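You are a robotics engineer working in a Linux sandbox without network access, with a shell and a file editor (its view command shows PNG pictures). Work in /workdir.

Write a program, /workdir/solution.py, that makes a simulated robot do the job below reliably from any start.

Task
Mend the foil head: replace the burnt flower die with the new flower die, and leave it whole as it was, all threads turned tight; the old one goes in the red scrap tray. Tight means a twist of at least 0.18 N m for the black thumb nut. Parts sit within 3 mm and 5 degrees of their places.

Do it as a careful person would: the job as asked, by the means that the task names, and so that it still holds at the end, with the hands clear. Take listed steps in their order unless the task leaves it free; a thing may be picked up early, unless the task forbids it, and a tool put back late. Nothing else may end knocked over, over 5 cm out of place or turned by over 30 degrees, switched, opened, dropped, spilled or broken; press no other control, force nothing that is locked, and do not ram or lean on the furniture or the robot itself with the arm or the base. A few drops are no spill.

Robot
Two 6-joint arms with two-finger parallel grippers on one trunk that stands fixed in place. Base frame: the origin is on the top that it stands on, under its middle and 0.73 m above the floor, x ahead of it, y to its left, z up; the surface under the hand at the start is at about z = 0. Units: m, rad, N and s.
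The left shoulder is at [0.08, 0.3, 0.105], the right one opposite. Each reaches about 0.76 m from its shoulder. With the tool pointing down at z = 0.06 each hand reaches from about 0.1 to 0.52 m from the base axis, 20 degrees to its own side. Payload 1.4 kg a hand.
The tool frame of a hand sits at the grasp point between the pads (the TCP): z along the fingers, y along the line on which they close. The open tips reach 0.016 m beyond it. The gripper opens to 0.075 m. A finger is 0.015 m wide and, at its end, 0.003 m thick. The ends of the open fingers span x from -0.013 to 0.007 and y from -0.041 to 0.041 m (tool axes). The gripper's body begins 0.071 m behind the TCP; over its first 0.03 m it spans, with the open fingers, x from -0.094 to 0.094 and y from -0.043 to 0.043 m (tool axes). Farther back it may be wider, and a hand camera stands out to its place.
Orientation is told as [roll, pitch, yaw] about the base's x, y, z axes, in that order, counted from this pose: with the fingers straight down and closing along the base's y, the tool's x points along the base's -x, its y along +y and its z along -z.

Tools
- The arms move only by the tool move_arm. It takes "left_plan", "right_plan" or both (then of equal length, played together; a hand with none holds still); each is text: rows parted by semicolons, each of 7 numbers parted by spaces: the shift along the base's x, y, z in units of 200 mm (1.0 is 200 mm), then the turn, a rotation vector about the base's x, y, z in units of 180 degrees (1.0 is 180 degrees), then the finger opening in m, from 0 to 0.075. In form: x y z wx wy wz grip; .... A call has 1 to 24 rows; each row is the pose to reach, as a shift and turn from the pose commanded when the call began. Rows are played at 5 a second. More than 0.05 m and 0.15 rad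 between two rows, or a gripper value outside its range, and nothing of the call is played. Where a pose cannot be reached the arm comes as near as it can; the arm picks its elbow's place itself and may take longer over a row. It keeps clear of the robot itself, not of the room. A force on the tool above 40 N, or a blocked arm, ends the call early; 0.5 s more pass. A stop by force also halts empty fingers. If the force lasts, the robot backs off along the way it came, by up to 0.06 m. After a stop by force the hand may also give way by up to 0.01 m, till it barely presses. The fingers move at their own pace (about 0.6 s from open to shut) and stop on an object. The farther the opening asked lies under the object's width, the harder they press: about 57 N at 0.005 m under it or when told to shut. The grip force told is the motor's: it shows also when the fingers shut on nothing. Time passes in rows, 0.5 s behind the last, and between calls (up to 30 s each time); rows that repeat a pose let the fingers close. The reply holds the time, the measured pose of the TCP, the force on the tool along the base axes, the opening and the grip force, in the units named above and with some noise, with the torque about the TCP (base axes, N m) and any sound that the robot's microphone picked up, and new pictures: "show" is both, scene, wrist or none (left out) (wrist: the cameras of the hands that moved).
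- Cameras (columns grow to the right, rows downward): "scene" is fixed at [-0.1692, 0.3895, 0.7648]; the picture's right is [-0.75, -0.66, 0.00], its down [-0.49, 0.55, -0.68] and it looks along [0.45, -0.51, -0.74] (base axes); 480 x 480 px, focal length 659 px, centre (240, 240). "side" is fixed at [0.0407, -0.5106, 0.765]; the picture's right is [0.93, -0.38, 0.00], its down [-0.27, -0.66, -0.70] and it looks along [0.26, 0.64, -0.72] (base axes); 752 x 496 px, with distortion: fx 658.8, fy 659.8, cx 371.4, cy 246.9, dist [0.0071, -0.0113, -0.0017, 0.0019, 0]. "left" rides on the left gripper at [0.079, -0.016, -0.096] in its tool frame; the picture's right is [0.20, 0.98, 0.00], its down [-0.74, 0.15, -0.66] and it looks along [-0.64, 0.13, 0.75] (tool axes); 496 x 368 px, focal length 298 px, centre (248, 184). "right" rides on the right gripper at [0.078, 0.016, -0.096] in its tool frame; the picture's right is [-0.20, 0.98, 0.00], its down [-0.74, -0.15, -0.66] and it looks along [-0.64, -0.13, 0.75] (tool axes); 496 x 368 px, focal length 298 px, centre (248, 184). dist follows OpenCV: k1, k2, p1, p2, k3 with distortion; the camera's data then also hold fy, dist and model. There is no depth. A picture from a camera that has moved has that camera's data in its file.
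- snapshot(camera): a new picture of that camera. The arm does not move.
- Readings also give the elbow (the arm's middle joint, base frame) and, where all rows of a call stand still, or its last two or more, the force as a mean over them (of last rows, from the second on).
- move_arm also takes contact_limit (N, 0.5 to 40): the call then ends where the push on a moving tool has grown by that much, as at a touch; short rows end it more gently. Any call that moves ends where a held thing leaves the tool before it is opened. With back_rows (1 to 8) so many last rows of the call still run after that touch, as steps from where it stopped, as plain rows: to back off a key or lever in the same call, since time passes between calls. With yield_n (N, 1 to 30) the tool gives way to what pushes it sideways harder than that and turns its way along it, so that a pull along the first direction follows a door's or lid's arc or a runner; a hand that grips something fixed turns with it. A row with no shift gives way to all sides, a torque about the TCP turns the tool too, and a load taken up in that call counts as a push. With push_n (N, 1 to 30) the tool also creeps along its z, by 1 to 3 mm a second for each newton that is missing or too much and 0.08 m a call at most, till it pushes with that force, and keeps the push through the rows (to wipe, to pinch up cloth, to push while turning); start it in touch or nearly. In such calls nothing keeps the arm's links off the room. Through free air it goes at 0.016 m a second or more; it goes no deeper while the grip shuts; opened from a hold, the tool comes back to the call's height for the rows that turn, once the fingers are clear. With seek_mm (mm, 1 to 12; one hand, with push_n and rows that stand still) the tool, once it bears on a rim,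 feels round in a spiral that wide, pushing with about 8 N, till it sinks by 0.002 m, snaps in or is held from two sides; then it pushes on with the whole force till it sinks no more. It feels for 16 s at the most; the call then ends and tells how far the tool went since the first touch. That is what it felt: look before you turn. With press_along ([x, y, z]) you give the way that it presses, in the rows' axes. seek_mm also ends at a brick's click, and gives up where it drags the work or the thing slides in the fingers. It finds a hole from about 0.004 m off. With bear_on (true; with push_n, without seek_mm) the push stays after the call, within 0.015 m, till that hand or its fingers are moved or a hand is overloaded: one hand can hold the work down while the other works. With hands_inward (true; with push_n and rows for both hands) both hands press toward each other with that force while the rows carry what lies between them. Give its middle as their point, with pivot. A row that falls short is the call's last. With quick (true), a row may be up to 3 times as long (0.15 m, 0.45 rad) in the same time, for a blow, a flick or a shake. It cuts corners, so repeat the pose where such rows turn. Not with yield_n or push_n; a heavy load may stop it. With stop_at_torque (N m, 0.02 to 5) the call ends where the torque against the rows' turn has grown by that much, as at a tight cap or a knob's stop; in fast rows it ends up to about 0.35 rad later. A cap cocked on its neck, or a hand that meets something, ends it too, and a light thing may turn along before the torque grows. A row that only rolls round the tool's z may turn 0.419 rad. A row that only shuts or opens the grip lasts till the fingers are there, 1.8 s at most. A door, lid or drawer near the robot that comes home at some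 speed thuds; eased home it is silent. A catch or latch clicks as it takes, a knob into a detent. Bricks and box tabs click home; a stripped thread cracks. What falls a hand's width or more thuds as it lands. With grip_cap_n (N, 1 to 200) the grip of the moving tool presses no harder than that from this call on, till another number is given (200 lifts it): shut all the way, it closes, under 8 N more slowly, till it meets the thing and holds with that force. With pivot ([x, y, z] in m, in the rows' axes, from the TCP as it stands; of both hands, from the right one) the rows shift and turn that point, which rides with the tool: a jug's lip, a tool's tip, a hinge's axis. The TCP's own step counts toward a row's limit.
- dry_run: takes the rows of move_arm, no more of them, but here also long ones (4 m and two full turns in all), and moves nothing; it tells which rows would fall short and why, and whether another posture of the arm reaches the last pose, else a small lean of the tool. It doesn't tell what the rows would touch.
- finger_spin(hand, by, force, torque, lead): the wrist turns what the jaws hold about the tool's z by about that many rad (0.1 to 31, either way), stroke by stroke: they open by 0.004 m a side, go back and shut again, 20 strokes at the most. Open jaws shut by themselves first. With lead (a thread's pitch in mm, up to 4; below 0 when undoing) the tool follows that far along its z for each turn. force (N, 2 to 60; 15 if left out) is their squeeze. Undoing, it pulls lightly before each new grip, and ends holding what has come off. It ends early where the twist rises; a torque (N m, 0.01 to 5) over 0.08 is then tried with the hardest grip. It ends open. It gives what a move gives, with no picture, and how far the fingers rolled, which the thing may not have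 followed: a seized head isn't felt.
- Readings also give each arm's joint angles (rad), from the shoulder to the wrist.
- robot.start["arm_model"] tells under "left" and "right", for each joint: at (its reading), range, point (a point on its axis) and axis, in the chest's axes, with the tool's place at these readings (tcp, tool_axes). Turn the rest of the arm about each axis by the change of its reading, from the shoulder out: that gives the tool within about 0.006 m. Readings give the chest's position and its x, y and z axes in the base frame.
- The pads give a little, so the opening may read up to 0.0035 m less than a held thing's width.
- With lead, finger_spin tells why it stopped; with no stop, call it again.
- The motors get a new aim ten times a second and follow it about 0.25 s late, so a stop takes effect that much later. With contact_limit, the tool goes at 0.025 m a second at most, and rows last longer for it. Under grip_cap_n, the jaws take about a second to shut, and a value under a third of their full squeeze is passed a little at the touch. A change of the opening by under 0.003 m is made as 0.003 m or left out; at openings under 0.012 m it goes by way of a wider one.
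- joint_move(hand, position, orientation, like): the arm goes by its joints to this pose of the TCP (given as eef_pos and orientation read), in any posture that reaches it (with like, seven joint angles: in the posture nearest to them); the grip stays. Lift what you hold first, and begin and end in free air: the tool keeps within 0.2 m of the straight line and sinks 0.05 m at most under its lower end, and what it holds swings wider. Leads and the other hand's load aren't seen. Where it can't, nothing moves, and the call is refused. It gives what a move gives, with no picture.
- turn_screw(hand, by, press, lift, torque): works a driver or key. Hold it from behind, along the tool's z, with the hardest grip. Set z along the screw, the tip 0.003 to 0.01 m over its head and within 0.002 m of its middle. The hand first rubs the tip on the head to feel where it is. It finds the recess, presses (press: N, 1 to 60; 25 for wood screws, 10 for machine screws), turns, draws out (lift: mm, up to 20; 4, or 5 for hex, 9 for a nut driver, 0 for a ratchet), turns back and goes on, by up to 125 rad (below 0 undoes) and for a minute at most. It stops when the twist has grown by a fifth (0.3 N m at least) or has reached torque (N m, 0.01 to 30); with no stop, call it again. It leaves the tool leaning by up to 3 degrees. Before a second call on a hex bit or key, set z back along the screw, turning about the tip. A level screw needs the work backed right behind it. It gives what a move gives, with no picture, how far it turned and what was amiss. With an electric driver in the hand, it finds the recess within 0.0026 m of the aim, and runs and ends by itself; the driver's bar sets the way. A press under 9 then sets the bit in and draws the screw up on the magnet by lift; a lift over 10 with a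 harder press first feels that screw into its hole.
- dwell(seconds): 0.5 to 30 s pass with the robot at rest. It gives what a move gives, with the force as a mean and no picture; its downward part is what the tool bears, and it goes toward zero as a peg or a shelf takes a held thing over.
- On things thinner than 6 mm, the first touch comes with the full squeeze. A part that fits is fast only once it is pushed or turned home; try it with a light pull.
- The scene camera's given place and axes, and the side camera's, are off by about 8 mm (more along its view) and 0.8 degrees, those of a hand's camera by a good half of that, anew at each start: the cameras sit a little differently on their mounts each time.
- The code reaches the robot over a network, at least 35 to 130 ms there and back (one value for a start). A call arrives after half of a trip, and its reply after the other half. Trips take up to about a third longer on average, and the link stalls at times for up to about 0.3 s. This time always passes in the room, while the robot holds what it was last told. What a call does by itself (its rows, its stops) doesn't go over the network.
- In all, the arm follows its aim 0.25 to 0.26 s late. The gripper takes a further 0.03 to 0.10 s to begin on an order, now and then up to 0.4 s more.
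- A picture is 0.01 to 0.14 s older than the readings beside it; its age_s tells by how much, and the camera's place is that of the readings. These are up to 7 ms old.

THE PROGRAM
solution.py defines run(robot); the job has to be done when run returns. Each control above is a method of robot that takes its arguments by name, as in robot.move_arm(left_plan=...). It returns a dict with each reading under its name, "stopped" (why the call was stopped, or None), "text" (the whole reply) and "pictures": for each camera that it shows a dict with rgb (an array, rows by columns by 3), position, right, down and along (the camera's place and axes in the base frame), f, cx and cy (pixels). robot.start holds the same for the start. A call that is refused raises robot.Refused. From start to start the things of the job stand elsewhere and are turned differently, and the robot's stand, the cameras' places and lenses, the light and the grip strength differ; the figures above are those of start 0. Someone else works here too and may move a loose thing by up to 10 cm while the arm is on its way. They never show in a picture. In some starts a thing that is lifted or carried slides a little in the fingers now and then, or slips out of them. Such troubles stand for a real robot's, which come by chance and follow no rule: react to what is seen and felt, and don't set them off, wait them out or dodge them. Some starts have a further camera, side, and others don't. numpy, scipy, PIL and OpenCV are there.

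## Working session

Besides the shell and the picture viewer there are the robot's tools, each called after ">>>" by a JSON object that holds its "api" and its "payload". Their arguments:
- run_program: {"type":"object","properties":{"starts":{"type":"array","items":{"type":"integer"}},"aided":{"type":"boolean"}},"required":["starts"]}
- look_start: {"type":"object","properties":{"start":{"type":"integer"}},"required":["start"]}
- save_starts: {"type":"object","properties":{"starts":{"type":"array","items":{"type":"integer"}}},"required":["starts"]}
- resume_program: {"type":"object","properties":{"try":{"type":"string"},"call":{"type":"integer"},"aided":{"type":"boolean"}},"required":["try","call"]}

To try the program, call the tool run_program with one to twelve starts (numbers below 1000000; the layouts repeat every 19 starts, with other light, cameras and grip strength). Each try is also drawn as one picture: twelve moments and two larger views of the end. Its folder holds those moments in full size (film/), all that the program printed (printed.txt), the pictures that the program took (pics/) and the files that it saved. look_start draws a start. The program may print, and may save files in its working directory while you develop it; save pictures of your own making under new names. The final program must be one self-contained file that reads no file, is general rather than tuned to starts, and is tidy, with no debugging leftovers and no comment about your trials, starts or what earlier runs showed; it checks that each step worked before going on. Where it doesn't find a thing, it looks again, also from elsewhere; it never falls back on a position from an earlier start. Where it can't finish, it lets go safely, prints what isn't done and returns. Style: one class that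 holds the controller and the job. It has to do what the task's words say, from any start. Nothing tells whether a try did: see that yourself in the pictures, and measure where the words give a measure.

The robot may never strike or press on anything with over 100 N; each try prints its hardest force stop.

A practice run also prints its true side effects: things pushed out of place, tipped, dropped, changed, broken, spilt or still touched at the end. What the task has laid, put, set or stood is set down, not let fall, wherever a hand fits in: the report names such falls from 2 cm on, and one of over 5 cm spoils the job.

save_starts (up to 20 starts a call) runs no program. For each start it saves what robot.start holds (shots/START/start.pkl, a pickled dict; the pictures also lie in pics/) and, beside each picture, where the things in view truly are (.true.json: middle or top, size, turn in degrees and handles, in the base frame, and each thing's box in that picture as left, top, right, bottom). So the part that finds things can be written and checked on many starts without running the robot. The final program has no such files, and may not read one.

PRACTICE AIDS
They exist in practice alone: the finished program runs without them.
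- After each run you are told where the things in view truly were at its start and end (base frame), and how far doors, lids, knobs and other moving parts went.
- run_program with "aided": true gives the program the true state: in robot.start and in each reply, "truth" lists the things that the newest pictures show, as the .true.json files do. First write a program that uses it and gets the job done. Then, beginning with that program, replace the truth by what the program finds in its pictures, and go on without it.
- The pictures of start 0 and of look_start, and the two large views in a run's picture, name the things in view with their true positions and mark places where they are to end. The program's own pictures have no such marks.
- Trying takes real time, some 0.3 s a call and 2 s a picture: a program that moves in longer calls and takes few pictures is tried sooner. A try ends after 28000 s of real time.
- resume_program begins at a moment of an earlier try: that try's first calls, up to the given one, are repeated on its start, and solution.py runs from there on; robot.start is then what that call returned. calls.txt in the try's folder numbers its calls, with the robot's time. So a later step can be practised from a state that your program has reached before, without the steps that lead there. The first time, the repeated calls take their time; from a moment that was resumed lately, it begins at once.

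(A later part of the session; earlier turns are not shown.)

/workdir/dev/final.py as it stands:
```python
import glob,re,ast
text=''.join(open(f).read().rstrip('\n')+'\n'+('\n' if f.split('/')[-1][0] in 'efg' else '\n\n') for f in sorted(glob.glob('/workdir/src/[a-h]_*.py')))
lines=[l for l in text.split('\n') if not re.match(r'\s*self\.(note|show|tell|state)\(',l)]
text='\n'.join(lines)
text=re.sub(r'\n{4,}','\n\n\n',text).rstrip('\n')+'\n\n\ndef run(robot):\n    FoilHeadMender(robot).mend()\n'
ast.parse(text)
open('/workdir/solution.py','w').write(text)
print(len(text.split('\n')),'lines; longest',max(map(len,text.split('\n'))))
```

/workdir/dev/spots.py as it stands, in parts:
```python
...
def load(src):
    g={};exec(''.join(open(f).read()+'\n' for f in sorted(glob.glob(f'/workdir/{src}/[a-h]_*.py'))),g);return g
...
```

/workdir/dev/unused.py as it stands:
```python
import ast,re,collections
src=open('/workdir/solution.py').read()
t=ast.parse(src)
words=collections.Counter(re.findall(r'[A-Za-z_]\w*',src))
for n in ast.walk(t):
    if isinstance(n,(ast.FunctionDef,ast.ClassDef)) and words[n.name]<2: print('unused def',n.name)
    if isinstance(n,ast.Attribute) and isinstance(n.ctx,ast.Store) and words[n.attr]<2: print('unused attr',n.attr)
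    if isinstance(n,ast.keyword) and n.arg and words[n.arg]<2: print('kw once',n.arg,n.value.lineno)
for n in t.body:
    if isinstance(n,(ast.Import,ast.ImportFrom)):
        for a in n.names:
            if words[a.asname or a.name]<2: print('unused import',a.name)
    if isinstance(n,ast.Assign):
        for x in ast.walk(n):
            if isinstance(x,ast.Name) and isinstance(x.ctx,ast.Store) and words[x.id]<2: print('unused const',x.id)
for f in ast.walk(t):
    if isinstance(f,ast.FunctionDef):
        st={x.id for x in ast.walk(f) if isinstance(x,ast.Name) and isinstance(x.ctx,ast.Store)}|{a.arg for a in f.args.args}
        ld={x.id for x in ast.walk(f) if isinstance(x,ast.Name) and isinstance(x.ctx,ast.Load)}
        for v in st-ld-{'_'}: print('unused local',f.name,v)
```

>>> {"api": "run_program", "payload": {"starts": [132,136,139,141,142,145,147,150]}}

```text
start 132: the program ran to its end; ended at 1557 s after 618 calls; force stops 0; side effects: none; picture: runs/045_start132/film.png
truly, at the start (base frame, m): new flower die middle [0.33, -0.122, 0.016], turned 37.0 degrees; black die frame middle [0.26, 0.02, 0.029], turned -90.0 degrees; silver foil guide middle [0.26, 0.02, 0.04], turned -90.0 degrees; black thumb nut middle [0.26, 0.084, 0.055], turned -90.0 degrees; black thumb nut middle [0.26, -0.044, 0.055], turned -90.0 degrees; burnt flower die middle [0.26, 0.02, 0.032], turned -90.0 degrees; scrap top [0.133, 0.163, 0.004], turned -122.0 degrees; white mouth seal middle [0.3, -0.545, 0.006], turned 90.0 degrees; foil head leaflet middle [0.504, -0.093, 0.133], turned -98.0 degrees; orange shoulder ring middle [0.205, -0.565, 0.007], turned 90.0 degrees; red scrap tray middle [0.133, 0.163, 0.015], turned -122.0 degrees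; silvered glass liner middle [0.315, -0.64, 0.078], turned 90.0 degrees; black liner cushion middle [0.205, -0.655, 0.01], turned 90.0 degrees
truly, at the end (base frame, m): new flower die middle [0.26, 0.02, 0.032], turned 90.0 degrees; black die frame middle [0.26, 0.02, 0.029], turned -90.0 degrees; silver foil guide middle [0.26, 0.02, 0.04], turned -90.0 degrees; black thumb nut middle [0.26, 0.084, 0.055], turned -32.0 degrees; black thumb nut middle [0.26, -0.044, 0.055], turned -17.0 degrees; burnt flower die middle [0.132, 0.162, 0.02], turned -33.0 degrees; scrap top [0.133, 0.163, 0.004], turned -122.0 degrees; red scrap tray middle [0.133, 0.163, 0.015], turned -122.0 degrees; white mouth seal middle [0.3, -0.545, 0.006], turned 90.0 degrees; orange shoulder ring middle [0.205, -0.565, 0.007], turned 90.0 degrees; silvered glass liner middle [0.315, -0.64, 0.078], turned 90.0 degrees; foil head leaflet middle [0.504, -0.093, 0.133], turned -98.0 degrees; black liner cushion middle [0.205, -0.655, 0.01], turned 90.0 degrees
Done

start 136: the program ran to its end; ended at 1660 s after 675 calls; force stops 0; side effects: none; picture: runs/045_start136/film.png
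truly, at the start (base frame, m): new flower die middle [0.363, -0.234, 0.016], turned 172.0 degrees; black die frame middle [0.31, -0.08, 0.029], turned -90.0 degrees; silver foil guide middle [0.31, -0.08, 0.04], turned -90.0 degrees; black thumb nut middle [0.31, -0.016, 0.055], turned -90.0 degrees; black thumb nut middle [0.31, -0.144, 0.055], turned -90.0 degrees; burnt flower die middle [0.31, -0.08, 0.032], turned -90.0 degrees; scrap top [0.235, 0.153, 0.004], turned -89.0 degrees; foil head leaflet middle [0.554, -0.135, 0.133], turned -95.0 degrees; red scrap tray middle [0.235, 0.153, 0.015], turned -89.0 degrees; orange shoulder ring middle [0.255, -0.665, 0.007], turned 90.0 degrees
truly, at the end (base frame, m): new flower die middle [0.31, -0.08, 0.032], turned -180.0 degrees; black die frame middle [0.31, -0.08, 0.029], turned -90.0 degrees; silver foil guide middle [0.31, -0.081, 0.04], turned -90.0 degrees; black thumb nut middle [0.31, -0.016, 0.055], turned -82.0 degrees; black thumb nut middle [0.31, -0.144, 0.055], turned 0.0 degrees; burnt flower die middle [0.235, 0.155, 0.02], turned 91.0 degrees; scrap top [0.236, 0.153, 0.004], turned -89.0 degrees; red scrap tray middle [0.236, 0.153, 0.015], turned -89.0 degrees; white mouth seal middle [0.35, -0.645, 0.006], turned 90.0 degrees; orange shoulder ring middle [0.255, -0.665, 0.007], turned 90.0 degrees; foil head leaflet middle [0.554, -0.135, 0.133], turned -95.0 degrees; silvered glass liner middle [0.365, -0.74, 0.078], turned 90.0 degrees
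Done

start 139: the program ran to its end; ended at 1553 s after 623 calls; force stops 0; side effects: none; picture: runs/045_start139/film.png
truly, at the start (base frame, m): new flower die middle [0.18, 0.053, 0.016], turned -130.0 degrees; black die frame middle [0.31, -0.08, 0.029], turned -90.0 degrees; silver foil guide middle [0.31, -0.08, 0.04], turned -90.0 degrees; black thumb nut middle [0.31, -0.016, 0.055], turned -90.0 degrees; black thumb nut middle [0.31, -0.144, 0.055], turned -90.0 degrees; burnt flower die middle [0.31, -0.08, 0.032], turned -90.0 degrees; scrap top [0.305, 0.192, 0.004], turned -110.0 degrees; red scrap tray middle [0.305, 0.192, 0.015], turned -110.0 degrees; foil head leaflet middle [0.545, -0.084, 0.133], turned -73.0 degrees; white mouth seal middle [0.35, -0.645, 0.006], turned 90.0 degrees; orange shoulder ring middle [0.255, -0.665, 0.007], turned 90.0 degrees; silvered glass liner middle [0.365, -0.74, 0.078], turned 90.0 degrees
truly, at the end (base frame, m): new flower die middle [0.31, -0.08, 0.032], turned 180.0 degrees; black die frame middle [0.31, -0.08, 0.029], turned -90.0 degrees; silver foil guide middle [0.31, -0.08, 0.04], turned -90.0 degrees; black thumb nut middle [0.31, -0.016, 0.055], turned -9.0 degrees; black thumb nut middle [0.31, -0.144, 0.055], turned -12.0 degrees; burnt flower die middle [0.302, 0.192, 0.02], turned 70.0 degrees; scrap top [0.305, 0.192, 0.004], turned -110.0 degrees; red scrap tray middle [0.305, 0.192, 0.015], turned -110.0 degrees; white mouth seal middle [0.35, -0.645, 0.006], turned 90.0 degrees; orange shoulder ring middle [0.255, -0.665, 0.007], turned 90.0 degrees; foil head leaflet middle [0.545, -0.084, 0.133], turned -73.0 degrees; silvered glass liner middle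 [0.365, -0.74, 0.078], turned 90.0 degrees; black liner cushion middle [0.255, -0.755, 0.01], turned 90.0 degrees
Done

start 141: the program ran to its end; ended at 1555 s after 608 calls; force stops 0; side effects: none; picture: runs/045_start141/film.png
truly, at the start (base frame, m): new flower die middle [0.07, -0.148, 0.016], turned -111.0 degrees; black die frame middle [0.26, -0.08, 0.029], turned -90.0 degrees; silver foil guide middle [0.26, -0.08, 0.04], turned -90.0 degrees; black thumb nut middle [0.26, -0.016, 0.055], turned -90.0 degrees; black thumb nut middle [0.26, -0.144, 0.055], turned -90.0 degrees; burnt flower die middle [0.26, -0.08, 0.032], turned -90.0 degrees; scrap top [0.243, 0.107, 0.004], turned -95.0 degrees; red scrap tray middle [0.243, 0.107, 0.015], turned -95.0 degrees; foil head leaflet middle [0.515, 0.001, 0.133], turned -85.0 degrees; white mouth seal middle [0.3, -0.645, 0.006], turned 90.0 degrees; orange shoulder ring middle [0.205, -0.665, 0.007], turned 90.0 degrees
truly, at the end (base frame, m): new flower die middle [0.26, -0.08, 0.032], turned 180.0 degrees; black die frame middle [0.26, -0.08, 0.029], turned -90.0 degrees; silver foil guide middle [0.26, -0.08, 0.04], turned -90.0 degrees; black thumb nut middle [0.26, -0.016, 0.055], turned 0.0 degrees; black thumb nut middle [0.26, -0.144, 0.055], turned -22.0 degrees; burnt flower die middle [0.245, 0.107, 0.02], turned -95.0 degrees; scrap top [0.243, 0.107, 0.004], turned -95.0 degrees; red scrap tray middle [0.243, 0.107, 0.015], turned -95.0 degrees; white mouth seal middle [0.3, -0.645, 0.006], turned 90.0 degrees; orange shoulder ring middle [0.205, -0.665, 0.007], turned 90.0 degrees; foil head leaflet middle [0.515, 0.001, 0.133], turned -85.0 degrees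; silvered glass liner middle [0.315, -0.74, 0.078], turned 90.0 degrees
Done

start 142: the program ran to its end; ended at 1478 s after 593 calls; force stops 0; side effects: none; picture: runs/045_start142/film.png
truly, at the start (base frame, m): new flower die middle [0.382, -0.137, 0.016], turned 27.0 degrees; black die frame middle [0.26, -0.13, 0.029], turned -90.0 degrees; silver foil guide middle [0.26, -0.13, 0.04], turned -90.0 degrees; black thumb nut middle [0.26, -0.066, 0.055], turned -90.0 degrees; black thumb nut middle [0.26, -0.194, 0.055], turned -90.0 degrees; burnt flower die middle [0.26, -0.13, 0.032], turned -90.0 degrees; scrap top [0.215, 0.124, 0.004], turned -60.0 degrees; red scrap tray middle [0.215, 0.124, 0.015], turned -60.0 degrees; foil head leaflet middle [0.552, -0.047, 0.133], turned -83.0 degrees
truly, at the end (base frame, m): new flower die middle [0.26, -0.13, 0.032], turned 0.0 degrees; black die frame middle [0.26, -0.13, 0.029], turned -90.0 degrees; silver foil guide middle [0.26, -0.13, 0.04], turned -90.0 degrees; black thumb nut middle [0.26, -0.066, 0.055], turned -30.0 degrees; black thumb nut middle [0.26, -0.194, 0.055], turned -17.0 degrees; burnt flower die middle [0.217, 0.117, 0.02], turned 30.0 degrees; scrap top [0.215, 0.124, 0.004], turned -60.0 degrees; red scrap tray middle [0.215, 0.124, 0.015], turned -60.0 degrees; white mouth seal middle [0.3, -0.695, 0.006], turned 90.0 degrees; foil head leaflet middle [0.552, -0.047, 0.133], turned -83.0 degrees
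Done

start 145: the program ran to its end; ended at 1439 s after 587 calls; force stops 0; side effects: none; picture: runs/045_start145/film.png
truly, at the start (base frame, m): new flower die middle [0.402, 0.008, 0.016], turned -39.0 degrees; black die frame middle [0.26, -0.08, 0.029], turned -90.0 degrees; silver foil guide middle [0.26, -0.08, 0.04], turned -90.0 degrees; black thumb nut middle [0.26, -0.016, 0.055], turned -90.0 degrees; black thumb nut middle [0.26, -0.144, 0.055], turned -90.0 degrees; burnt flower die middle [0.26, -0.08, 0.032], turned -90.0 degrees; scrap top [0.148, 0.152, 0.004], turned -125.0 degrees; foil head leaflet middle [0.561, -0.05, 0.133], turned -89.0 degrees; red scrap tray middle [0.148, 0.152, 0.015], turned -125.0 degrees; orange shoulder ring middle [0.205, -0.665, 0.007], turned 90.0 degrees
truly, at the end (base frame, m): new flower die middle [0.26, -0.08, 0.032], turned -90.0 degrees; black die frame middle [0.26, -0.08, 0.029], turned -90.0 degrees; silver foil guide middle [0.26, -0.08, 0.04], turned -90.0 degrees; black thumb nut middle [0.26, -0.016, 0.055], turned -31.0 degrees; black thumb nut middle [0.26, -0.144, 0.055], turned -6.0 degrees; burnt flower die middle [0.147, 0.152, 0.02], turned -36.0 degrees; scrap top [0.148, 0.152, 0.004], turned -125.0 degrees; red scrap tray middle [0.148, 0.152, 0.015], turned -125.0 degrees; white mouth seal middle [0.3, -0.645, 0.006], turned 90.0 degrees; orange shoulder ring middle [0.205, -0.665, 0.007], turned 90.0 degrees; foil head leaflet middle [0.561, -0.05, 0.133], turned -89.0 degrees; silvered glass liner middle [0.315, -0.74, 0.078], turned 90.0 degrees
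Done

start 147: the program ran to its end; ended at 1511 s after 609 calls; force stops 0; side effects: none; picture: runs/045_start147/film.png
truly, at the start (base frame, m): new flower die middle [0.25, -0.29, 0.016], turned -31.0 degrees; black die frame middle [0.26, -0.13, 0.029], turned -90.0 degrees; silver foil guide middle [0.26, -0.13, 0.04], turned -90.0 degrees; black thumb nut middle [0.26, -0.066, 0.055], turned -90.0 degrees; black thumb nut middle [0.26, -0.194, 0.055], turned -90.0 degrees; burnt flower die middle [0.26, -0.13, 0.032], turned -90.0 degrees; scrap top [0.315, 0.071, 0.004], turned -56.0 degrees; red scrap tray middle [0.315, 0.071, 0.015], turned -56.0 degrees; foil head leaflet middle [0.564, -0.03, 0.133], turned -91.0 degrees; white mouth seal middle [0.3, -0.695, 0.006], turned 90.0 degrees
truly, at the end (base frame, m): new flower die middle [0.26, -0.13, 0.032], turned 0.0 degrees; black die frame middle [0.26, -0.13, 0.029], turned -90.0 degrees; silver foil guide middle [0.26, -0.13, 0.04], turned -90.0 degrees; black thumb nut middle [0.26, -0.066, 0.055], turned -129.0 degrees; black thumb nut middle [0.26, -0.194, 0.055], turned -19.0 degrees; burnt flower die middle [0.313, 0.073, 0.02], turned 34.0 degrees; scrap top [0.315, 0.071, 0.004], turned -56.0 degrees; red scrap tray middle [0.315, 0.071, 0.015], turned -56.0 degrees; white mouth seal middle [0.3, -0.695, 0.006], turned 90.0 degrees; orange shoulder ring middle [0.205, -0.715, 0.007], turned 90.0 degrees; foil head leaflet middle [0.564, -0.03, 0.133], turned -91.0 degrees
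Done

start 150: the program ran to its end; ended at 1482 s after 617 calls; force stops 0; side effects: none; picture: runs/045_start150/film.png
truly, at the start (base frame, m): new flower die middle [0.198, -0.213, 0.016], turned -85.0 degrees; black die frame middle [0.26, -0.03, 0.029], turned -90.0 degrees; silver foil guide middle [0.26, -0.03, 0.04], turned -90.0 degrees; black thumb nut middle [0.26, 0.034, 0.055], turned -90.0 degrees; black thumb nut middle [0.26, -0.094, 0.055], turned -90.0 degrees; burnt flower die middle [0.26, -0.03, 0.032], turned -90.0 degrees; scrap top [0.269, 0.221, 0.004], turned -85.0 degrees; red scrap tray middle [0.269, 0.221, 0.015], turned -85.0 degrees; white mouth seal middle [0.3, -0.595, 0.006], turned 90.0 degrees; foil head leaflet middle [0.489, -0.03, 0.133], turned -105.0 degrees; orange shoulder ring middle [0.205, -0.615, 0.007], turned 90.0 degrees; silvered glass liner middle [0.315, -0.69, 0.078], turned 90.0 degrees
truly, at the end (base frame, m): new flower die middle [0.26, -0.03, 0.032], turned 0.0 degrees; black die frame middle [0.26, -0.03, 0.029], turned -90.0 degrees; silver foil guide middle [0.26, -0.03, 0.04], turned -90.0 degrees; black thumb nut middle [0.26, 0.034, 0.055], turned -25.0 degrees; black thumb nut middle [0.26, -0.094, 0.055], turned -16.0 degrees; burnt flower die middle [0.266, 0.223, 0.02], turned 5.0 degrees; scrap top [0.269, 0.221, 0.004], turned -85.0 degrees; red scrap tray middle [0.269, 0.221, 0.015], turned -85.0 degrees; white mouth seal middle [0.3, -0.595, 0.006], turned 90.0 degrees; orange shoulder ring middle [0.205, -0.615, 0.007], turned 90.0 degrees; foil head leaflet middle [0.489, -0.03, 0.133], turned -105.0 degrees; silvered glass liner middle [0.315, -0.69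, 0.078], turned 90.0 degrees; black liner cushion middle [0.205, -0.705, 0.01], turned 90.0 degrees
Done
```

```bash
cd /workdir && python3 dev/leaf.py '045*'; grep -h "peak" runs/045*/notes.txt | tail -3; grep -c "bows -0.12" runs/045*/notes.txt; grep "TROUBLE\|  ! " runs/045*/notes.txt | cut -c1-200
```

```text
045_start132 [('23', 307, 'hand', 'right', (317, -123, 26)), ('24', 305, 'hand', 'right', (316, -124, 32))]
045_start136 [('42', 329, 'motor', 'right', (351, -232, 26)), ('43', 327, 'motor', 'right', (349, -233, 32))]
045_start139 [('43', 360, 'hand', 'right', (371, -259, 14)), ('44', 358, 'hand', 'right', (369, -258, 18))]
045_start141 [('15', 379, 'motor', 'right', (403, -311, 18)), ('15', 378, 'motor', 'right', (401, -311, 20))]
045_start142 [('41', 321, 'motor', 'right', (369, -139, 26)), ('41', 319, 'motor', 'right', (371, -138, 31))]
045_start145 [('9', 282, 'hand', 'left', (393, 7, 22)), ('11', 284, 'hand', 'left', (397, 2, 26))]
045_start147 [('55', 350, 'hand', 'right', (358, -134, 17)), ('57', 347, 'hand', 'right', (355, -138, 17))]
045_start150 [('23', 386, 'hand', 'right', (276, -273, 43)), ('37', 248, 'hand', 'right', (272, -276, 67))]
609 peak MB 260
29 peak MB 261
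617 peak MB 261
runs/045_start132/notes.txt:0
runs/045_start136/notes.txt:0
runs/045_start139/notes.txt:0
runs/045_start141/notes.txt:0
runs/045_start142/notes.txt:0
runs/045_start145/notes.txt:0
runs/045_start147/notes.txt:0
runs/045_start150/notes.txt:0
runs/045_start132/notes.txt:477   ! move_arm right stopped in row 12 (right hand): the torque grew by the amount asked; the commanded pose is now the measured one []
runs/045_start132/notes.txt:599   ! move_arm left stopped in row 14 (left hand): the torque grew by the amount asked; the commanded pose is now the measured one []
runs/045_start136/notes.txt:499   ! move_arm right stopped in row 14 (right hand): the torque grew by the amount asked; the commanded pose is now the measured one []
runs/045_start136/notes.txt:648   ! move_arm right stopped in row 14 (right hand): the torque grew by the amount asked; the commanded pose is now the measured one []
runs/045_start139/notes.txt:490   ! move_arm right stopped in row 12 (right hand): the torque grew by the amount asked; the commanded pose is now the measured one []
runs/045_start139/notes.txt:603   ! move_arm right stopped in row 14 (right hand): the torque grew by the amount asked; the commanded pose is now the measured one []
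runs/045_start141/notes.txt:487   ! move_arm right stopped in row 13 (right hand): the torque grew by the amount asked; the commanded pose is now the measured one []
runs/045_start141/notes.txt:587   ! move_arm right stopped in row 14 (right hand): the torque grew by the amount asked; the commanded pose is now the measured one []
runs/045_start142/notes.txt:476   ! move_arm right stopped in row 13 (right hand): the torque grew by the amount asked; the commanded pose is now the measured one []
runs/045_start142/notes.txt:574   ! move_arm right stopped in row 13 (right hand): the torque grew by the amount asked; the commanded pose is now the measured one []
runs/045_start145/notes.txt:462   ! move_arm right stopped in row 13 (right hand): the torque grew by the amount asked; the commanded pose is now the measured one []
runs/045_start145/notes.txt:567   ! move_arm right stopped in row 14 (right hand): the torque grew by the amount asked; the commanded pose is now the measured one []
runs/045_start147/notes.txt:485   ! move_arm right stopped in row 13 (right hand): the torque grew by the amount asked; the commanded pose is now the measured one []
runs/045_start147/notes.txt:588   ! move_arm right stopped in row 4 (right hand): the torque grew by the amount asked; the commanded pose is now the measured one []
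runs/045_start150/notes.txt:489   ! move_arm right stopped in row 14 (right hand): the torque grew by the amount asked; the commanded pose is now the measured one []
runs/045_start150/notes.txt:594   ! move_arm left stopped in row 15 (left hand): the torque grew by the amount asked; the commanded pose is now the measured one []
```

```bash
cd /workdir && ls runs | tail -3 && python3 dev/final.py && python3 dev/unused.py; awk 'length>125{print FNR": "length}' solution.py; grep -n "self\.note\|self\.show\|self\.tell\|self\.state\|truth\|open(" solution.py; grep -n "def route" -A 42 solution.py; cp solution.py dev/final_v3.py
```

```text
045_start145
045_start147
045_start150
1783 lines; longest 125
unused def run
unused def __init__
kw once default 539
kw once dtype 425
kw once repeat 614
kw once initial 849
kw once stop_at_torque 1642
856:    def route(self, hand, goal, bows):
857-        """Poses that lead over the known things and round the others; a held part stays low, so as not to fall far."""
858-        def crowded(bow):
859-            way = self.track(hand, start, goal, 0.015, bow)
860-            return 0.03 * bow + sum(self.crowding(self.with_wrist(hand, pose, body)) for pose in way)
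861-
862-        arm, start, body = self.arms[hand], self.believed(hand), gripper_points(self.gap(hand))
863-        if arm.held:
864-            body = np.vstack([body, apply(arm.hold, arm.held.kind.hull)])
865-        way = [start] + self.track(hand, start, goal, 0.015, min(bows, key=crowded))
866-        level = np.array([pose[2, 3] - self.clearance(apply(pose, body), 0.012) + 0.015 for pose in way])
867-        if not arm.held and apart(start, goal) > 0.04:
868-            level = np.maximum(level, TRAVEL_HEIGHT)
869-        level[1:-1] = np.maximum.reduce([level[:-2], level[1:-1], level[2:]])
870-        level[[0, -1]] = np.maximum(level[[0, -1]], (start[2, 3], goal[2, 3]))
871-        level = np.minimum(np.maximum.accumulate(level), np.maximum.accumulate(level[::-1])[::-1])
872-        if apart(start, goal) < 0.006 and norm(offset(goal, start)[3:]) < 0.12:
873-            level = np.minimum(level, max(start[2, 3], goal[2, 3]))
874-        poses = [start]
875-        for pose, before, z in zip(way + [goal], np.r_[start[2, 3], level], np.r_[level, goal[2, 3]]):
876-            corner = at_height(pose, before) if z < before else at_height(poses[-1], z)
877-            for stop in (corner, at_height(pose, z)):
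878-                if abs(stop - poses[-1]).max() > 1e-4:
879-                    poses += self.track(hand, poses[-1], stop, 0.02)
880-        return poses[1:] or [goal]
881-
882-    def travel(self, hand, goal):
883-        """Go to a pose. Where the robot's own body bars the way, go on from there bowed away from it."""
884-        for bows in ((0, 0.12, 0.24, 0.36), (-0.12,)):
885-            self.follow(hand, self.route(hand, goal, bows))
886-            if norm(offset(goal, self.believed(hand))[:3]) < 0.022:
887-                return
888-            if "robot's body" not in self.reading["text"]:
889-                break
890-        raise RuntimeError(f"the {hand} hand did not get to where it was sent")
891-
892-    def reaches(self, hand, pose):
893-        """Whether the arm can come down to this pose, as its geometry and, near its body, the robot itself tell."""
894-        command, posture = self.command_for(hand, pose)
895-        if posture.short > MM or posture.lean > 0.06 or abs(self.roll_of(hand, pose)) > MOST_ROLL:
896-            return False
897-        wrist = pose @ frame(place=(0, 0, -0.2))
898-        if min(self.radius(hand, pose), self.radius(hand, wrist), norm(pose[:2, 3]), norm(wrist[:2, 3])) > 0.21:
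```

>>> {"api": "run_program", "payload": {"starts": [152,153,154,155,156,157,158,159,160,161]}}

```text
start 152: the program ran to its end; ended at 1502 s after 599 calls; force stops 0; side effects: none; picture: runs/046_start152/film.png
truly, at the start (base frame, m): new flower die middle [0.29, -0.158, 0.016], turned -148.0 degrees; black die frame middle [0.31, 0.02, 0.029], turned -90.0 degrees; silver foil guide middle [0.31, 0.02, 0.04], turned -90.0 degrees; black thumb nut middle [0.31, 0.084, 0.055], turned -90.0 degrees; black thumb nut middle [0.31, -0.044, 0.055], turned -90.0 degrees; burnt flower die middle [0.31, 0.02, 0.032], turned -90.0 degrees; scrap top [0.27, 0.242, 0.004], turned -113.0 degrees; red scrap tray middle [0.27, 0.242, 0.015], turned -113.0 degrees; foil head leaflet middle [0.531, 0.109, 0.133], turned -82.0 degrees; white mouth seal middle [0.35, -0.545, 0.006], turned 90.0 degrees; orange shoulder ring middle [0.255, -0.565, 0.007], turned 90.0 degrees; silvered glass liner middle [0.365, -0.64, 0.078], turned 90.0 degrees; black liner cushion middle [0.255, -0.655, 0.01], turned 90.0 degrees
truly, at the end (base frame, m): new flower die middle [0.31, 0.02, 0.032], turned -90.0 degrees; black die frame middle [0.31, 0.02, 0.029], turned -90.0 degrees; silver foil guide middle [0.31, 0.02, 0.04], turned -90.0 degrees; black thumb nut middle [0.31, 0.084, 0.055], turned 14.0 degrees; black thumb nut middle [0.31, -0.044, 0.055], turned -38.0 degrees; burnt flower die middle [0.269, 0.242, 0.02], turned -23.0 degrees; scrap top [0.27, 0.242, 0.004], turned -113.0 degrees; red scrap tray middle [0.27, 0.242, 0.015], turned -113.0 degrees; white mouth seal middle [0.35, -0.545, 0.006], turned 90.0 degrees; orange shoulder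 ring middle [0.255, -0.565, 0.007], turned 90.0 degrees; silvered glass liner middle [0.365, -0.64, 0.078], turned 90.0 degrees; foil head leaflet middle [0.531, 0.109, 0.133], turned -82.0 degrees
Done: the head is whole with the new die, both nuts are tight, and the burnt die is in the tray.

start 153: the program ran to its end; ended at 1495 s after 613 calls; force stops 0; side effects: none; picture: runs/046_start153/film.png
truly, at the start (base frame, m): new flower die middle [0.217, -0.127, 0.016], turned 119.0 degrees; black die frame middle [0.31, -0.03, 0.029], turned -90.0 degrees; silver foil guide middle [0.31, -0.03, 0.04], turned -90.0 degrees; black thumb nut middle [0.31, 0.034, 0.055], turned -90.0 degrees; black thumb nut middle [0.31, -0.094, 0.055], turned -90.0 degrees; burnt flower die middle [0.31, -0.03, 0.032], turned -90.0 degrees; scrap top [0.202, 0.156, 0.004], turned -54.0 degrees; red scrap tray middle [0.202, 0.156, 0.015], turned -54.0 degrees; foil head leaflet middle [0.559, -0.083, 0.133], turned -91.0 degrees; white mouth seal middle [0.35, -0.595, 0.006], turned 90.0 degrees; orange shoulder ring middle [0.255, -0.615, 0.007], turned 90.0 degrees; black liner cushion middle [0.255, -0.705, 0.01], turned 90.0 degrees
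truly, at the end (base frame, m): new flower die middle [0.31, -0.03, 0.032], turned -180.0 degrees; black die frame middle [0.31, -0.03, 0.029], turned -90.0 degrees; silver foil guide middle [0.31, -0.03, 0.04], turned -90.0 degrees; black thumb nut middle [0.31, 0.034, 0.055], turned -25.0 degrees; black thumb nut middle [0.31, -0.094, 0.055], turned -4.0 degrees; burnt flower die middle [0.203, 0.156, 0.02], turned -54.0 degrees; scrap top [0.202, 0.156, 0.004], turned -54.0 degrees; red scrap tray middle [0.202, 0.156, 0.015], turned -54.0 degrees; white mouth seal middle [0.35, -0.595, 0.006], turned 90.0 degrees; orange shoulder ring middle [0.255, -0.615, 0.007], turned 90.0 degrees; silvered glass liner middle [0.365, -0.69, 0.078], turned 90.0 degrees; foil head leaflet middle [0.559, -0.083, 0.133], turned -91.0 degrees; black liner cushion middle [0.255, -0.705, 0.01], turned 90.0 degrees
Done: the head is whole with the new die, both nuts are tight, and the burnt die is in the tray.

start 154: the program ran to its end; ended at 1478 s after 603 calls; force stops 0; side effects: none; picture: runs/046_start154/film.png
truly, at the start (base frame, m): new flower die middle [0.174, -0.173, 0.016], turned -73.0 degrees; black die frame middle [0.31, -0.08, 0.029], turned -90.0 degrees; silver foil guide middle [0.31, -0.08, 0.04], turned -90.0 degrees; black thumb nut middle [0.31, -0.016, 0.055], turned -90.0 degrees; black thumb nut middle [0.31, -0.144, 0.055], turned -90.0 degrees; burnt flower die middle [0.31, -0.08, 0.032], turned -90.0 degrees; scrap top [0.167, 0.102, 0.004], turned -86.0 degrees; foil head leaflet middle [0.545, -0.065, 0.133], turned -91.0 degrees; red scrap tray middle [0.167, 0.102, 0.015], turned -86.0 degrees; white mouth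 seal middle [0.35, -0.645, 0.006], turned 90.0 degrees
truly, at the end (base frame, m): new flower die middle [0.31, -0.08, 0.032], turned -90.0 degrees; black die frame middle [0.31, -0.08, 0.029], turned -90.0 degrees; silver foil guide middle [0.31, -0.081, 0.04], turned -90.0 degrees; black thumb nut middle [0.31, -0.016, 0.055], turned -41.0 degrees; black thumb nut middle [0.31, -0.144, 0.055], turned -12.0 degrees; burnt flower die middle [0.164, 0.097, 0.02], turned 4.0 degrees; scrap top [0.167, 0.102, 0.004], turned -86.0 degrees; red scrap tray middle [0.167, 0.102, 0.015], turned -86.0 degrees; orange shoulder ring middle [0.255, -0.665, 0.007], turned 90.0 degrees; foil head leaflet middle [0.545, -0.065, 0.133], turned -91.0 degrees; silvered glass liner middle [0.365, -0.74, 0.078], turned 90.0 degrees
Mishap: the die frame is not where it was.
Done: the head is whole with the new die, both nuts are tight, and the burnt die is in the tray.

start 155: the program ran to its end; ended at 1498 s after 620 calls; force stops 0; side effects: none; picture: runs/046_start155/film.png
truly, at the start (base frame, m): new flower die middle [0.363, -0.234, 0.016], turned 172.0 degrees; black die frame middle [0.31, -0.08, 0.029], turned -90.0 degrees; silver foil guide middle [0.31, -0.08, 0.04], turned -90.0 degrees; black thumb nut middle [0.31, -0.016, 0.055], turned -90.0 degrees; black thumb nut middle [0.31, -0.144, 0.055], turned -90.0 degrees; burnt flower die middle [0.31, -0.08, 0.032], turned -90.0 degrees; scrap top [0.235, 0.153, 0.004], turned -89.0 degrees; foil head leaflet middle [0.554, -0.135, 0.133], turned -95.0 degrees; red scrap tray middle [0.235, 0.153, 0.015], turned -89.0 degrees; white mouth seal middle [0.35, -0.645, 0.006], turned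 90.0 degrees; orange shoulder ring middle [0.255, -0.665, 0.007], turned 90.0 degrees
truly, at the end (base frame, m): new flower die middle [0.31, -0.08, 0.032], turned -180.0 degrees; black die frame middle [0.31, -0.08, 0.029], turned -90.0 degrees; silver foil guide middle [0.31, -0.08, 0.04], turned -90.0 degrees; black thumb nut middle [0.31, -0.016, 0.055], turned -10.0 degrees; black thumb nut middle [0.31, -0.144, 0.055], turned -1.0 degrees; burnt flower die middle [0.236, 0.158, 0.02], turned 92.0 degrees; scrap top [0.237, 0.154, 0.004], turned -88.0 degrees; red scrap tray middle [0.237, 0.154, 0.015], turned -88.0 degrees; white mouth seal middle [0.35, -0.645, 0.006], turned 90.0 degrees; orange shoulder ring middle [0.255, -0.665, 0.007], turned 90.0 degrees; foil head leaflet middle [0.554, -0.135, 0.133], turned -95.0 degrees; silvered glass liner middle [0.365, -0.74, 0.078], turned 90.0 degrees; black liner cushion middle [0.255, -0.755, 0.01], turned 90.0 degrees
Done: the head is whole with the new die, both nuts are tight, and the burnt die is in the tray.

start 156: the program ran to its end; ended at 1455 s after 565 calls; force stops 0; side effects: none; picture: runs/046_start156/film.png
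truly, at the start (base frame, m): new flower die middle [0.121, -0.015, 0.016], turned -20.0 degrees; black die frame middle [0.31, 0.22, 0.029], turned -90.0 degrees; silver foil guide middle [0.31, 0.22, 0.04], turned -90.0 degrees; black thumb nut middle [0.31, 0.284, 0.055], turned -90.0 degrees; black thumb nut middle [0.31, 0.156, 0.055], turned -90.0 degrees; burnt flower die middle [0.31, 0.22, 0.032], turned -90.0 degrees; white mouth seal middle [0.35, -0.345, 0.006], turned 90.0 degrees; silvered glass liner middle [0.365, -0.44, 0.078], turned 90.0 degrees; orange shoulder ring middle [0.255, -0.365, 0.007], turned 90.0 degrees; foil head leaflet middle [0.534, 0.117, 0.133], turned -95.0 degrees; red scrap tray middle [0.222, 0.396, 0.015], turned -114.0 degrees; black liner cushion middle [0.255, -0.455, 0.01], turned 90.0 degrees
truly, at the end (base frame, m): new flower die middle [0.31, 0.22, 0.032], turned 90.0 degrees; black die frame middle [0.31, 0.22, 0.029], turned -90.0 degrees; silver foil guide middle [0.31, 0.22, 0.04], turned -90.0 degrees; black thumb nut middle [0.31, 0.284, 0.055], turned -25.0 degrees; black thumb nut middle [0.31, 0.156, 0.055], turned -13.0 degrees; burnt flower die middle [0.22, 0.398, 0.02], turned -24.0 degrees; orange shoulder ring middle [0.255, -0.365, 0.007], turned 90.0 degrees; red scrap tray middle [0.222, 0.396, 0.015], turned -114.0 degrees; white mouth seal middle [0.35, -0.345, 0.006], turned 90.0 degrees; silvered glass liner middle [0.365, -0.44, 0.078], turned 90.0 degrees; black liner cushion middle [0.255, -0.455, 0.01], turned 90.0 degrees; flask foot middle [0.3, -0.57, 0.016], turned -90.0 degrees; foil head leaflet middle [0.536, 0.117, 0.133], turned -96.0 degrees
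Done: the head is whole with the new die, both nuts are tight, and the burnt die is in the tray.

start 157: the program ran to its end; ended at 1516 s after 612 calls; force stops 0; side effects: none; picture: runs/046_start157/film.png
truly, at the start (base frame, m): new flower die middle [0.144, -0.145, 0.016], turned -90.0 degrees; black die frame middle [0.31, 0.02, 0.029], turned -90.0 degrees; silver foil guide middle [0.31, 0.02, 0.04], turned -90.0 degrees; black thumb nut middle [0.31, 0.084, 0.055], turned -90.0 degrees; black thumb nut middle [0.31, -0.044, 0.055], turned -90.0 degrees; burnt flower die middle [0.31, 0.02, 0.032], turned -90.0 degrees; scrap top [0.181, 0.167, 0.004], turned -59.0 degrees; red scrap tray middle [0.181, 0.167, 0.015], turned -59.0 degrees; white mouth seal middle [0.35, -0.545, 0.006], turned 90.0 degrees; foil head leaflet middle [0.544, -0.052, 0.133], turned -99.0 degrees
truly, at the end (base frame, m): new flower die middle [0.31, 0.02, 0.032], turned -90.0 degrees; black die frame middle [0.31, 0.02, 0.029], turned -90.0 degrees; silver foil guide middle [0.31, 0.02, 0.04], turned -90.0 degrees; black thumb nut middle [0.31, 0.084, 0.055], turned -23.0 degrees; black thumb nut middle [0.31, -0.044, 0.055], turned -23.0 degrees; burnt flower die middle [0.18, 0.168, 0.02], turned -60.0 degrees; scrap top [0.181, 0.167, 0.004], turned -59.0 degrees; red scrap tray middle [0.181, 0.167, 0.015], turned -59.0 degrees; white mouth seal middle [0.35, -0.545, 0.006], turned 90.0 degrees; orange shoulder ring middle [0.255, -0.565, 0.007], turned 90.0 degrees; foil head leaflet middle [0.544, -0.052, 0.133], turned -99.0 degrees
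Done: the head is whole with the new die, both nuts are tight, and the burnt die is in the tray.

start 158: the program ran to its end; ended at 1594 s after 625 calls; force stops 0; side effects: none; picture: runs/046_start158/film.png
truly, at the start (base frame, m): new flower die middle [0.18, 0.053, 0.016], turned -130.0 degrees; black die frame middle [0.31, -0.08, 0.029], turned -90.0 degrees; silver foil guide middle [0.31, -0.08, 0.04], turned -90.0 degrees; black thumb nut middle [0.31, -0.016, 0.055], turned -90.0 degrees; black thumb nut middle [0.31, -0.144, 0.055], turned -90.0 degrees; burnt flower die middle [0.31, -0.08, 0.032], turned -90.0 degrees; scrap top [0.305, 0.192, 0.004], turned -110.0 degrees; red scrap tray middle [0.305, 0.192, 0.015], turned -110.0 degrees; foil head leaflet middle [0.545, -0.084, 0.133], turned -73.0 degrees; white mouth seal middle [0.35, -0.645, 0.006], turned 90.0 degrees; orange shoulder ring middle [0.255, -0.665, 0.007], turned 90.0 degrees; silvered glass liner middle [0.365, -0.74, 0.078], turned 90.0 degrees
truly, at the end (base frame, m): new flower die middle [0.31, -0.08, 0.032], turned 180.0 degrees; black die frame middle [0.31, -0.08, 0.029], turned -90.0 degrees; silver foil guide middle [0.31, -0.08, 0.04], turned -90.0 degrees; black thumb nut middle [0.31, -0.016, 0.055], turned -79.0 degrees; black thumb nut middle [0.31, -0.144, 0.055], turned 13.0 degrees; burnt flower die middle [0.301, 0.192, 0.02], turned 69.0 degrees; scrap top [0.305, 0.192, 0.004], turned -110.0 degrees; red scrap tray middle [0.305, 0.192, 0.015], turned -110.0 degrees; white mouth seal middle [0.35, -0.645, 0.006], turned 90.0 degrees; orange shoulder ring middle [0.255, -0.665, 0.007], turned 90.0 degrees; foil head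 leaflet middle [0.545, -0.084, 0.133], turned -73.0 degrees; silvered glass liner middle [0.365, -0.74, 0.078], turned 90.0 degrees; black liner cushion middle [0.255, -0.755, 0.01], turned 90.0 degrees
Done: the head is whole with the new die, both nuts are tight, and the burnt die is in the tray.

start 159: the program ran to its end; ended at 603 s after 566 calls; force stops 0; side effects: none; picture: runs/046_start159/film.png
truly, at the start (base frame, m): new flower die middle [0.385, -0.119, 0.016], turned 33.0 degrees; black die frame middle [0.31, 0.02, 0.029], turned -90.0 degrees; silver foil guide middle [0.31, 0.02, 0.04], turned -90.0 degrees; black thumb nut middle [0.31, 0.084, 0.055], turned -90.0 degrees; black thumb nut middle [0.31, -0.044, 0.055], turned -90.0 degrees; burnt flower die middle [0.31, 0.02, 0.032], turned -90.0 degrees; scrap top [0.18, 0.188, 0.004], turned -98.0 degrees; red scrap tray middle [0.18, 0.188, 0.015], turned -98.0 degrees; white mouth seal middle [0.35, -0.545, 0.006], turned 90.0 degrees; foil head leaflet middle [0.555, -0.026, 0.133], turned -88.0 degrees
truly, at the end (base frame, m): new flower die middle [0.385, -0.119, 0.016], turned 33.0 degrees; black die frame middle [0.31, 0.02, 0.029], turned -90.0 degrees; silver foil guide middle [0.31, 0.02, 0.04], turned -90.0 degrees; black thumb nut middle [0.31, 0.084, 0.055], turned -90.0 degrees; burnt flower die middle [0.31, 0.02, 0.032], turned -90.0 degrees; scrap top [0.18, 0.188, 0.004], turned -98.0 degrees; red scrap tray middle [0.18, 0.188, 0.015], turned -98.0 degrees; white mouth seal middle [0.35, -0.545, 0.006], turned 90.0 degrees; orange shoulder ring middle [0.255, -0.565, 0.007], turned 90.0 degrees; silvered glass liner middle [0.365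, -0.64, 0.078], turned 90.0 degrees; foil head leaflet middle [0.555, -0.026, 0.133], turned -88.0 degrees
Mishap: the first thumb nut slipped out of the fingers.
Mishap: the first thumb nut lay where the right hand could not grip it.
Mishap: the first thumb nut lay where the right hand could not grip it.
Mishap: the first thumb nut lay where the right hand could not grip it.
Mishap: the first thumb nut lay where the right hand could not grip it.
Mishap: the first thumb nut lay where the right hand could not grip it.
Mishap: the first thumb nut lay where the right hand could not grip it.
Given up, as the first thumb nut lay where the right hand could not grip it. Not done: taking off the first thumb nut; taking off the second thumb nut; taking off the foil guide; taking off the die frame; putting the burnt die in the tray; fitting the new die; fitting the die frame; fitting the foil guide; fitting the first thumb nut; fitting the second thumb nut.

start 160: the program ran to its end; ended at 1543 s after 618 calls; force stops 0; side effects: none; picture: runs/046_start160/film.png
truly, at the start (base frame, m): new flower die middle [0.07, -0.148, 0.016], turned -111.0 degrees; black die frame middle [0.26, -0.08, 0.029], turned -90.0 degrees; silver foil guide middle [0.26, -0.08, 0.04], turned -90.0 degrees; black thumb nut middle [0.26, -0.016, 0.055], turned -90.0 degrees; black thumb nut middle [0.26, -0.144, 0.055], turned -90.0 degrees; burnt flower die middle [0.26, -0.08, 0.032], turned -90.0 degrees; scrap top [0.243, 0.107, 0.004], turned -95.0 degrees; red scrap tray middle [0.243, 0.107, 0.015], turned -95.0 degrees; foil head leaflet middle [0.515, 0.001, 0.133], turned -85.0 degrees; orange shoulder ring middle [0.205, -0.665, 0.007], turned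 90.0 degrees
truly, at the end (base frame, m): new flower die middle [0.26, -0.08, 0.032], turned -180.0 degrees; black die frame middle [0.26, -0.08, 0.029], turned -90.0 degrees; silver foil guide middle [0.26, -0.08, 0.04], turned -90.0 degrees; black thumb nut middle [0.26, -0.016, 0.055], turned -22.0 degrees; black thumb nut middle [0.26, -0.144, 0.055], turned -25.0 degrees; burnt flower die middle [0.247, 0.107, 0.02], turned -4.0 degrees; scrap top [0.243, 0.107, 0.004], turned -95.0 degrees; red scrap tray middle [0.243, 0.107, 0.015], turned -95.0 degrees; white mouth seal middle [0.3, -0.645, 0.006], turned 90.0 degrees; orange shoulder ring middle [0.205, -0.665, 0.007], turned 90.0 degrees; foil head leaflet middle [0.515, 0.001, 0.133], turned -85.0 degrees; silvered glass liner middle [0.315, -0.74, 0.078], turned 90.0 degrees
Mishap: the burnt die is not where it was.
Mishap: the foil guide does not sit in its place.
Done: the head is whole with the new die, both nuts are tight, and the burnt die is in the tray.

start 161: the program ran to its end; ended at 1530 s after 586 calls; force stops 0; side effects: none; picture: runs/046_start161/film.png
truly, at the start (base frame, m): new flower die middle [0.382, -0.137, 0.016], turned 27.0 degrees; black die frame middle [0.26, -0.13, 0.029], turned -90.0 degrees; silver foil guide middle [0.26, -0.13, 0.04], turned -90.0 degrees; black thumb nut middle [0.26, -0.066, 0.055], turned -90.0 degrees; black thumb nut middle [0.26, -0.194, 0.055], turned -90.0 degrees; burnt flower die middle [0.26, -0.13, 0.032], turned -90.0 degrees; scrap top [0.215, 0.124, 0.004], turned -60.0 degrees; red scrap tray middle [0.215, 0.124, 0.015], turned -60.0 degrees; foil head leaflet middle [0.552, -0.047, 0.133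], turned -83.0 degrees; white mouth seal middle [0.3, -0.695, 0.006], turned 90.0 degrees
truly, at the end (base frame, m): new flower die middle [0.26, -0.13, 0.032], turned 0.0 degrees; black die frame middle [0.26, -0.13, 0.029], turned -90.0 degrees; silver foil guide middle [0.26, -0.13, 0.04], turned -90.0 degrees; black thumb nut middle [0.26, -0.066, 0.055], turned -42.0 degrees; black thumb nut middle [0.26, -0.194, 0.055], turned -25.0 degrees; burnt flower die middle [0.214, 0.123, 0.02], turned 29.0 degrees; scrap top [0.215, 0.124, 0.004], turned -60.0 degrees; red scrap tray middle [0.215, 0.124, 0.015], turned -60.0 degrees; white mouth seal middle [0.3, -0.695, 0.006], turned 90.0 degrees; foil head leaflet middle [0.552, -0.047, 0.133], turned -83.0 degrees; orange shoulder ring middle [0.205, -0.715, 0.007], turned 90.0 degrees
Done: the head is whole with the new die, both nuts are tight, and the burnt die is in the tray.
```

View /workdir/runs/046_start159/film.png

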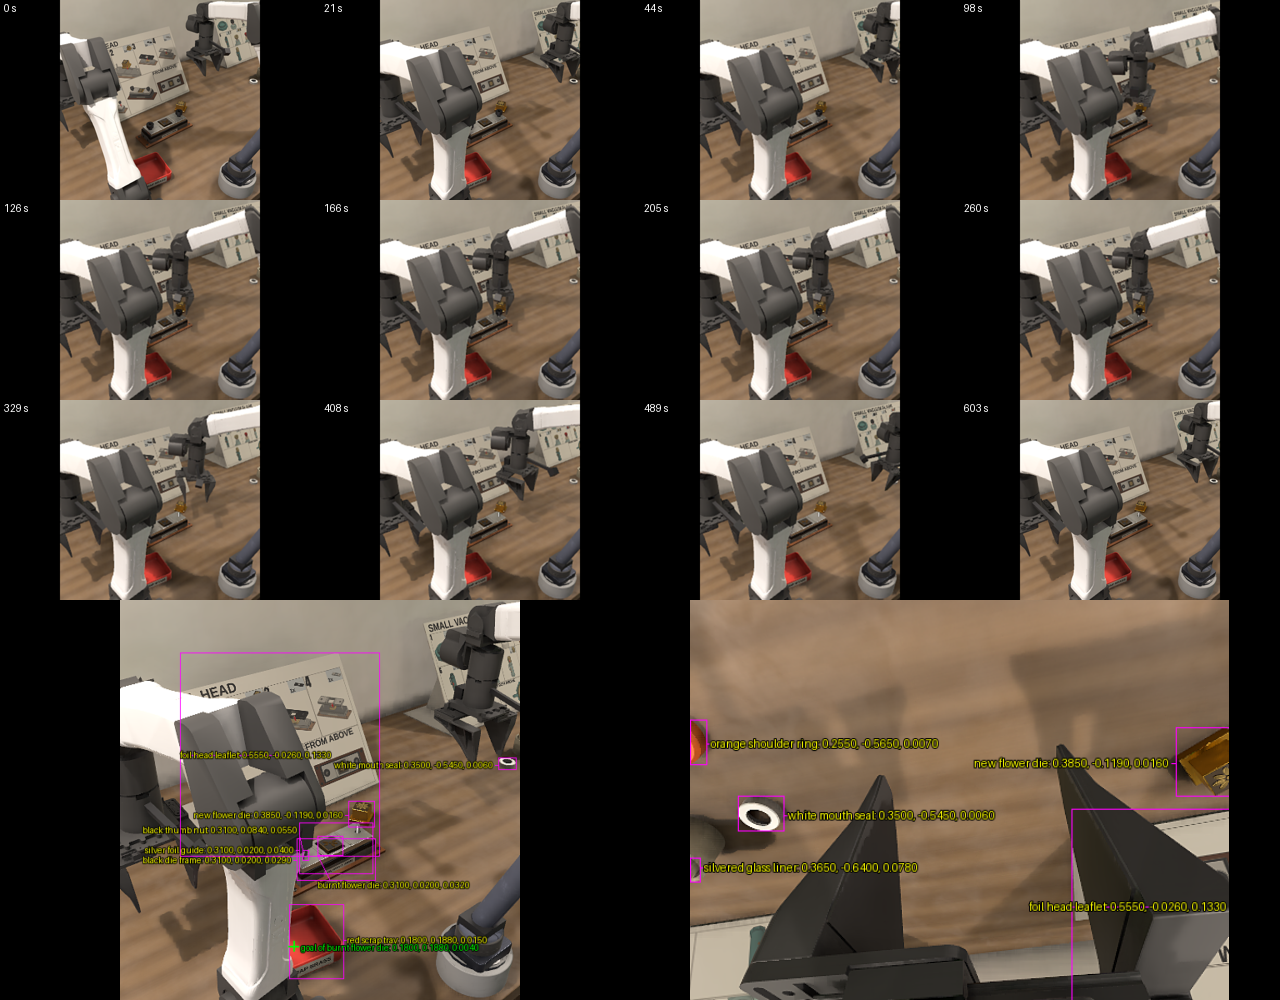

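```bash
cd /workdir && cmp solution.py dev/final_v3.py && echo same; awk '{print $4}' runs/046_start159/calls.txt | uniq -c | tail -75 | tr '\n' ';' | tr -s ' '; echo; grep -n snapshot runs/046_start159/calls.txt | tail -28 | cut -d: -f2 | tr '\n' ';'; ls runs/046_start159/pics | grep png | tail -28 | tr '\n' ' '
```

```text
same
 1 move_arm; 1 snapshot; 69 move_arm; 1 snapshot; 5 move_arm; 1 snapshot; 1 move_arm; 1 snapshot; 1 move_arm; 1 snapshot; 1 move_arm; 2 snapshot; 1 move_arm; 1 snapshot; 1 move_arm; 1 snapshot; 1 move_arm; 1 snapshot; 1 move_arm; 1 snapshot; 1 move_arm; 1 snapshot; 2 move_arm; 1 snapshot; 1 move_arm; 1 snapshot; 1 move_arm; 1 snapshot; 1 move_arm; 1 snapshot; 1 move_arm; 1 snapshot; 2 move_arm; 1 snapshot; 1 move_arm; 1 snapshot; 2 move_arm; 1 snapshot; 60 dry_run; 2 move_arm; 1 snapshot; 1 move_arm; 1 snapshot; 2 move_arm; 1 snapshot; 63 dry_run; 2 move_arm; 1 snapshot; 1 move_arm; 1 snapshot; 2 move_arm; 1 snapshot; 63 dry_run; 2 move_arm; 1 snapshot; 1 move_arm; 1 snapshot; 2 move_arm; 1 snapshot; 62 dry_run; 2 move_arm; 1 snapshot; 1 move_arm; 1 snapshot; 2 move_arm; 1 snapshot; 63 dry_run; 2 move_arm; 1 snapshot; 1 move_arm; 1 snapshot; 2 move_arm; 1 snapshot; 63 dry_run; 1 move_arm;
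124 352.7 s snapshot;126 358.1 s snapshot;128 363.5 s snapshot;130 369.7 s snapshot;132 375.2 s snapshot;135 384.7 s snapshot;137 390.8 s snapshot;139 396.5 s snapshot;141 402.8 s snapshot;143 407.8 s snapshot;146 418.5 s snapshot;148 421.0 s snapshot;151 427.7 s snapshot;214 449.7 s snapshot;216 452.4 s snapshot;219 459.1 s snapshot;285 480.5 s snapshot;287 483.1 s snapshot;290 489.9 s snapshot;356 511.7 s snapshot;358 514.4 s snapshot;361 521.1 s snapshot;426 543.1 s snapshot;428 545.8 s snapshot;431 552.6 s snapshot;497 574.5 s snapshot;499 577.2 s snapshot;502 583.7 s snapshot;153_left.png 155_left.png 158_left.png 160_left.png 162_left.png 166_right.png 168_right.png 170_right.png 172_right.png 175_right.png 178_right.png 180_right.png 183_right.png 247_right.png 249_right.png 252_right.png 319_right.png 321_right.png 325_right.png 391_right.png 393_right.png 397_right.png 463_right.png 465_right.png 468_right.png 535_right.png 537_right.png 540_right.png 
```

```bash
cd /workdir/runs/046_start159/pics && python3 - <<'E'
import json,cv2,numpy as np
names=['535_right','537_right','540_right']
ims=[]
for n in names:
    j=json.load(open(n+'.json'));print(n,np.round(j['position'],3),np.round(j['along'],2))
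    ims.append(cv2.imread(n+'.png'))
cv2.imwrite('/tmp/m.png',np.hstack(ims))
E
ls | grep png | sed -n '14,36p' | tr '\n' ' '
```

```text
535_right [ 0.114 -0.461  0.208] [ 0.68  0.14 -0.72]
537_right [ 0.155 -0.508  0.207] [ 0.39  0.56 -0.73]
540_right [ 0.302 -0.237  0.218] [-0.29 -0.56 -0.78]
028_right.png 031_right.png 033_right.png 036_right.png 038_right.png 042_right.png 045_right.png 047_right.png 050_right.png 136_right.png 143_right.png 145_right.png 148_right.png 150_scene.png 151_side.png 153_left.png 155_left.png 158_left.png 160_left.png 162_left.png 166_right.png 168_right.png 170_right.png 
```

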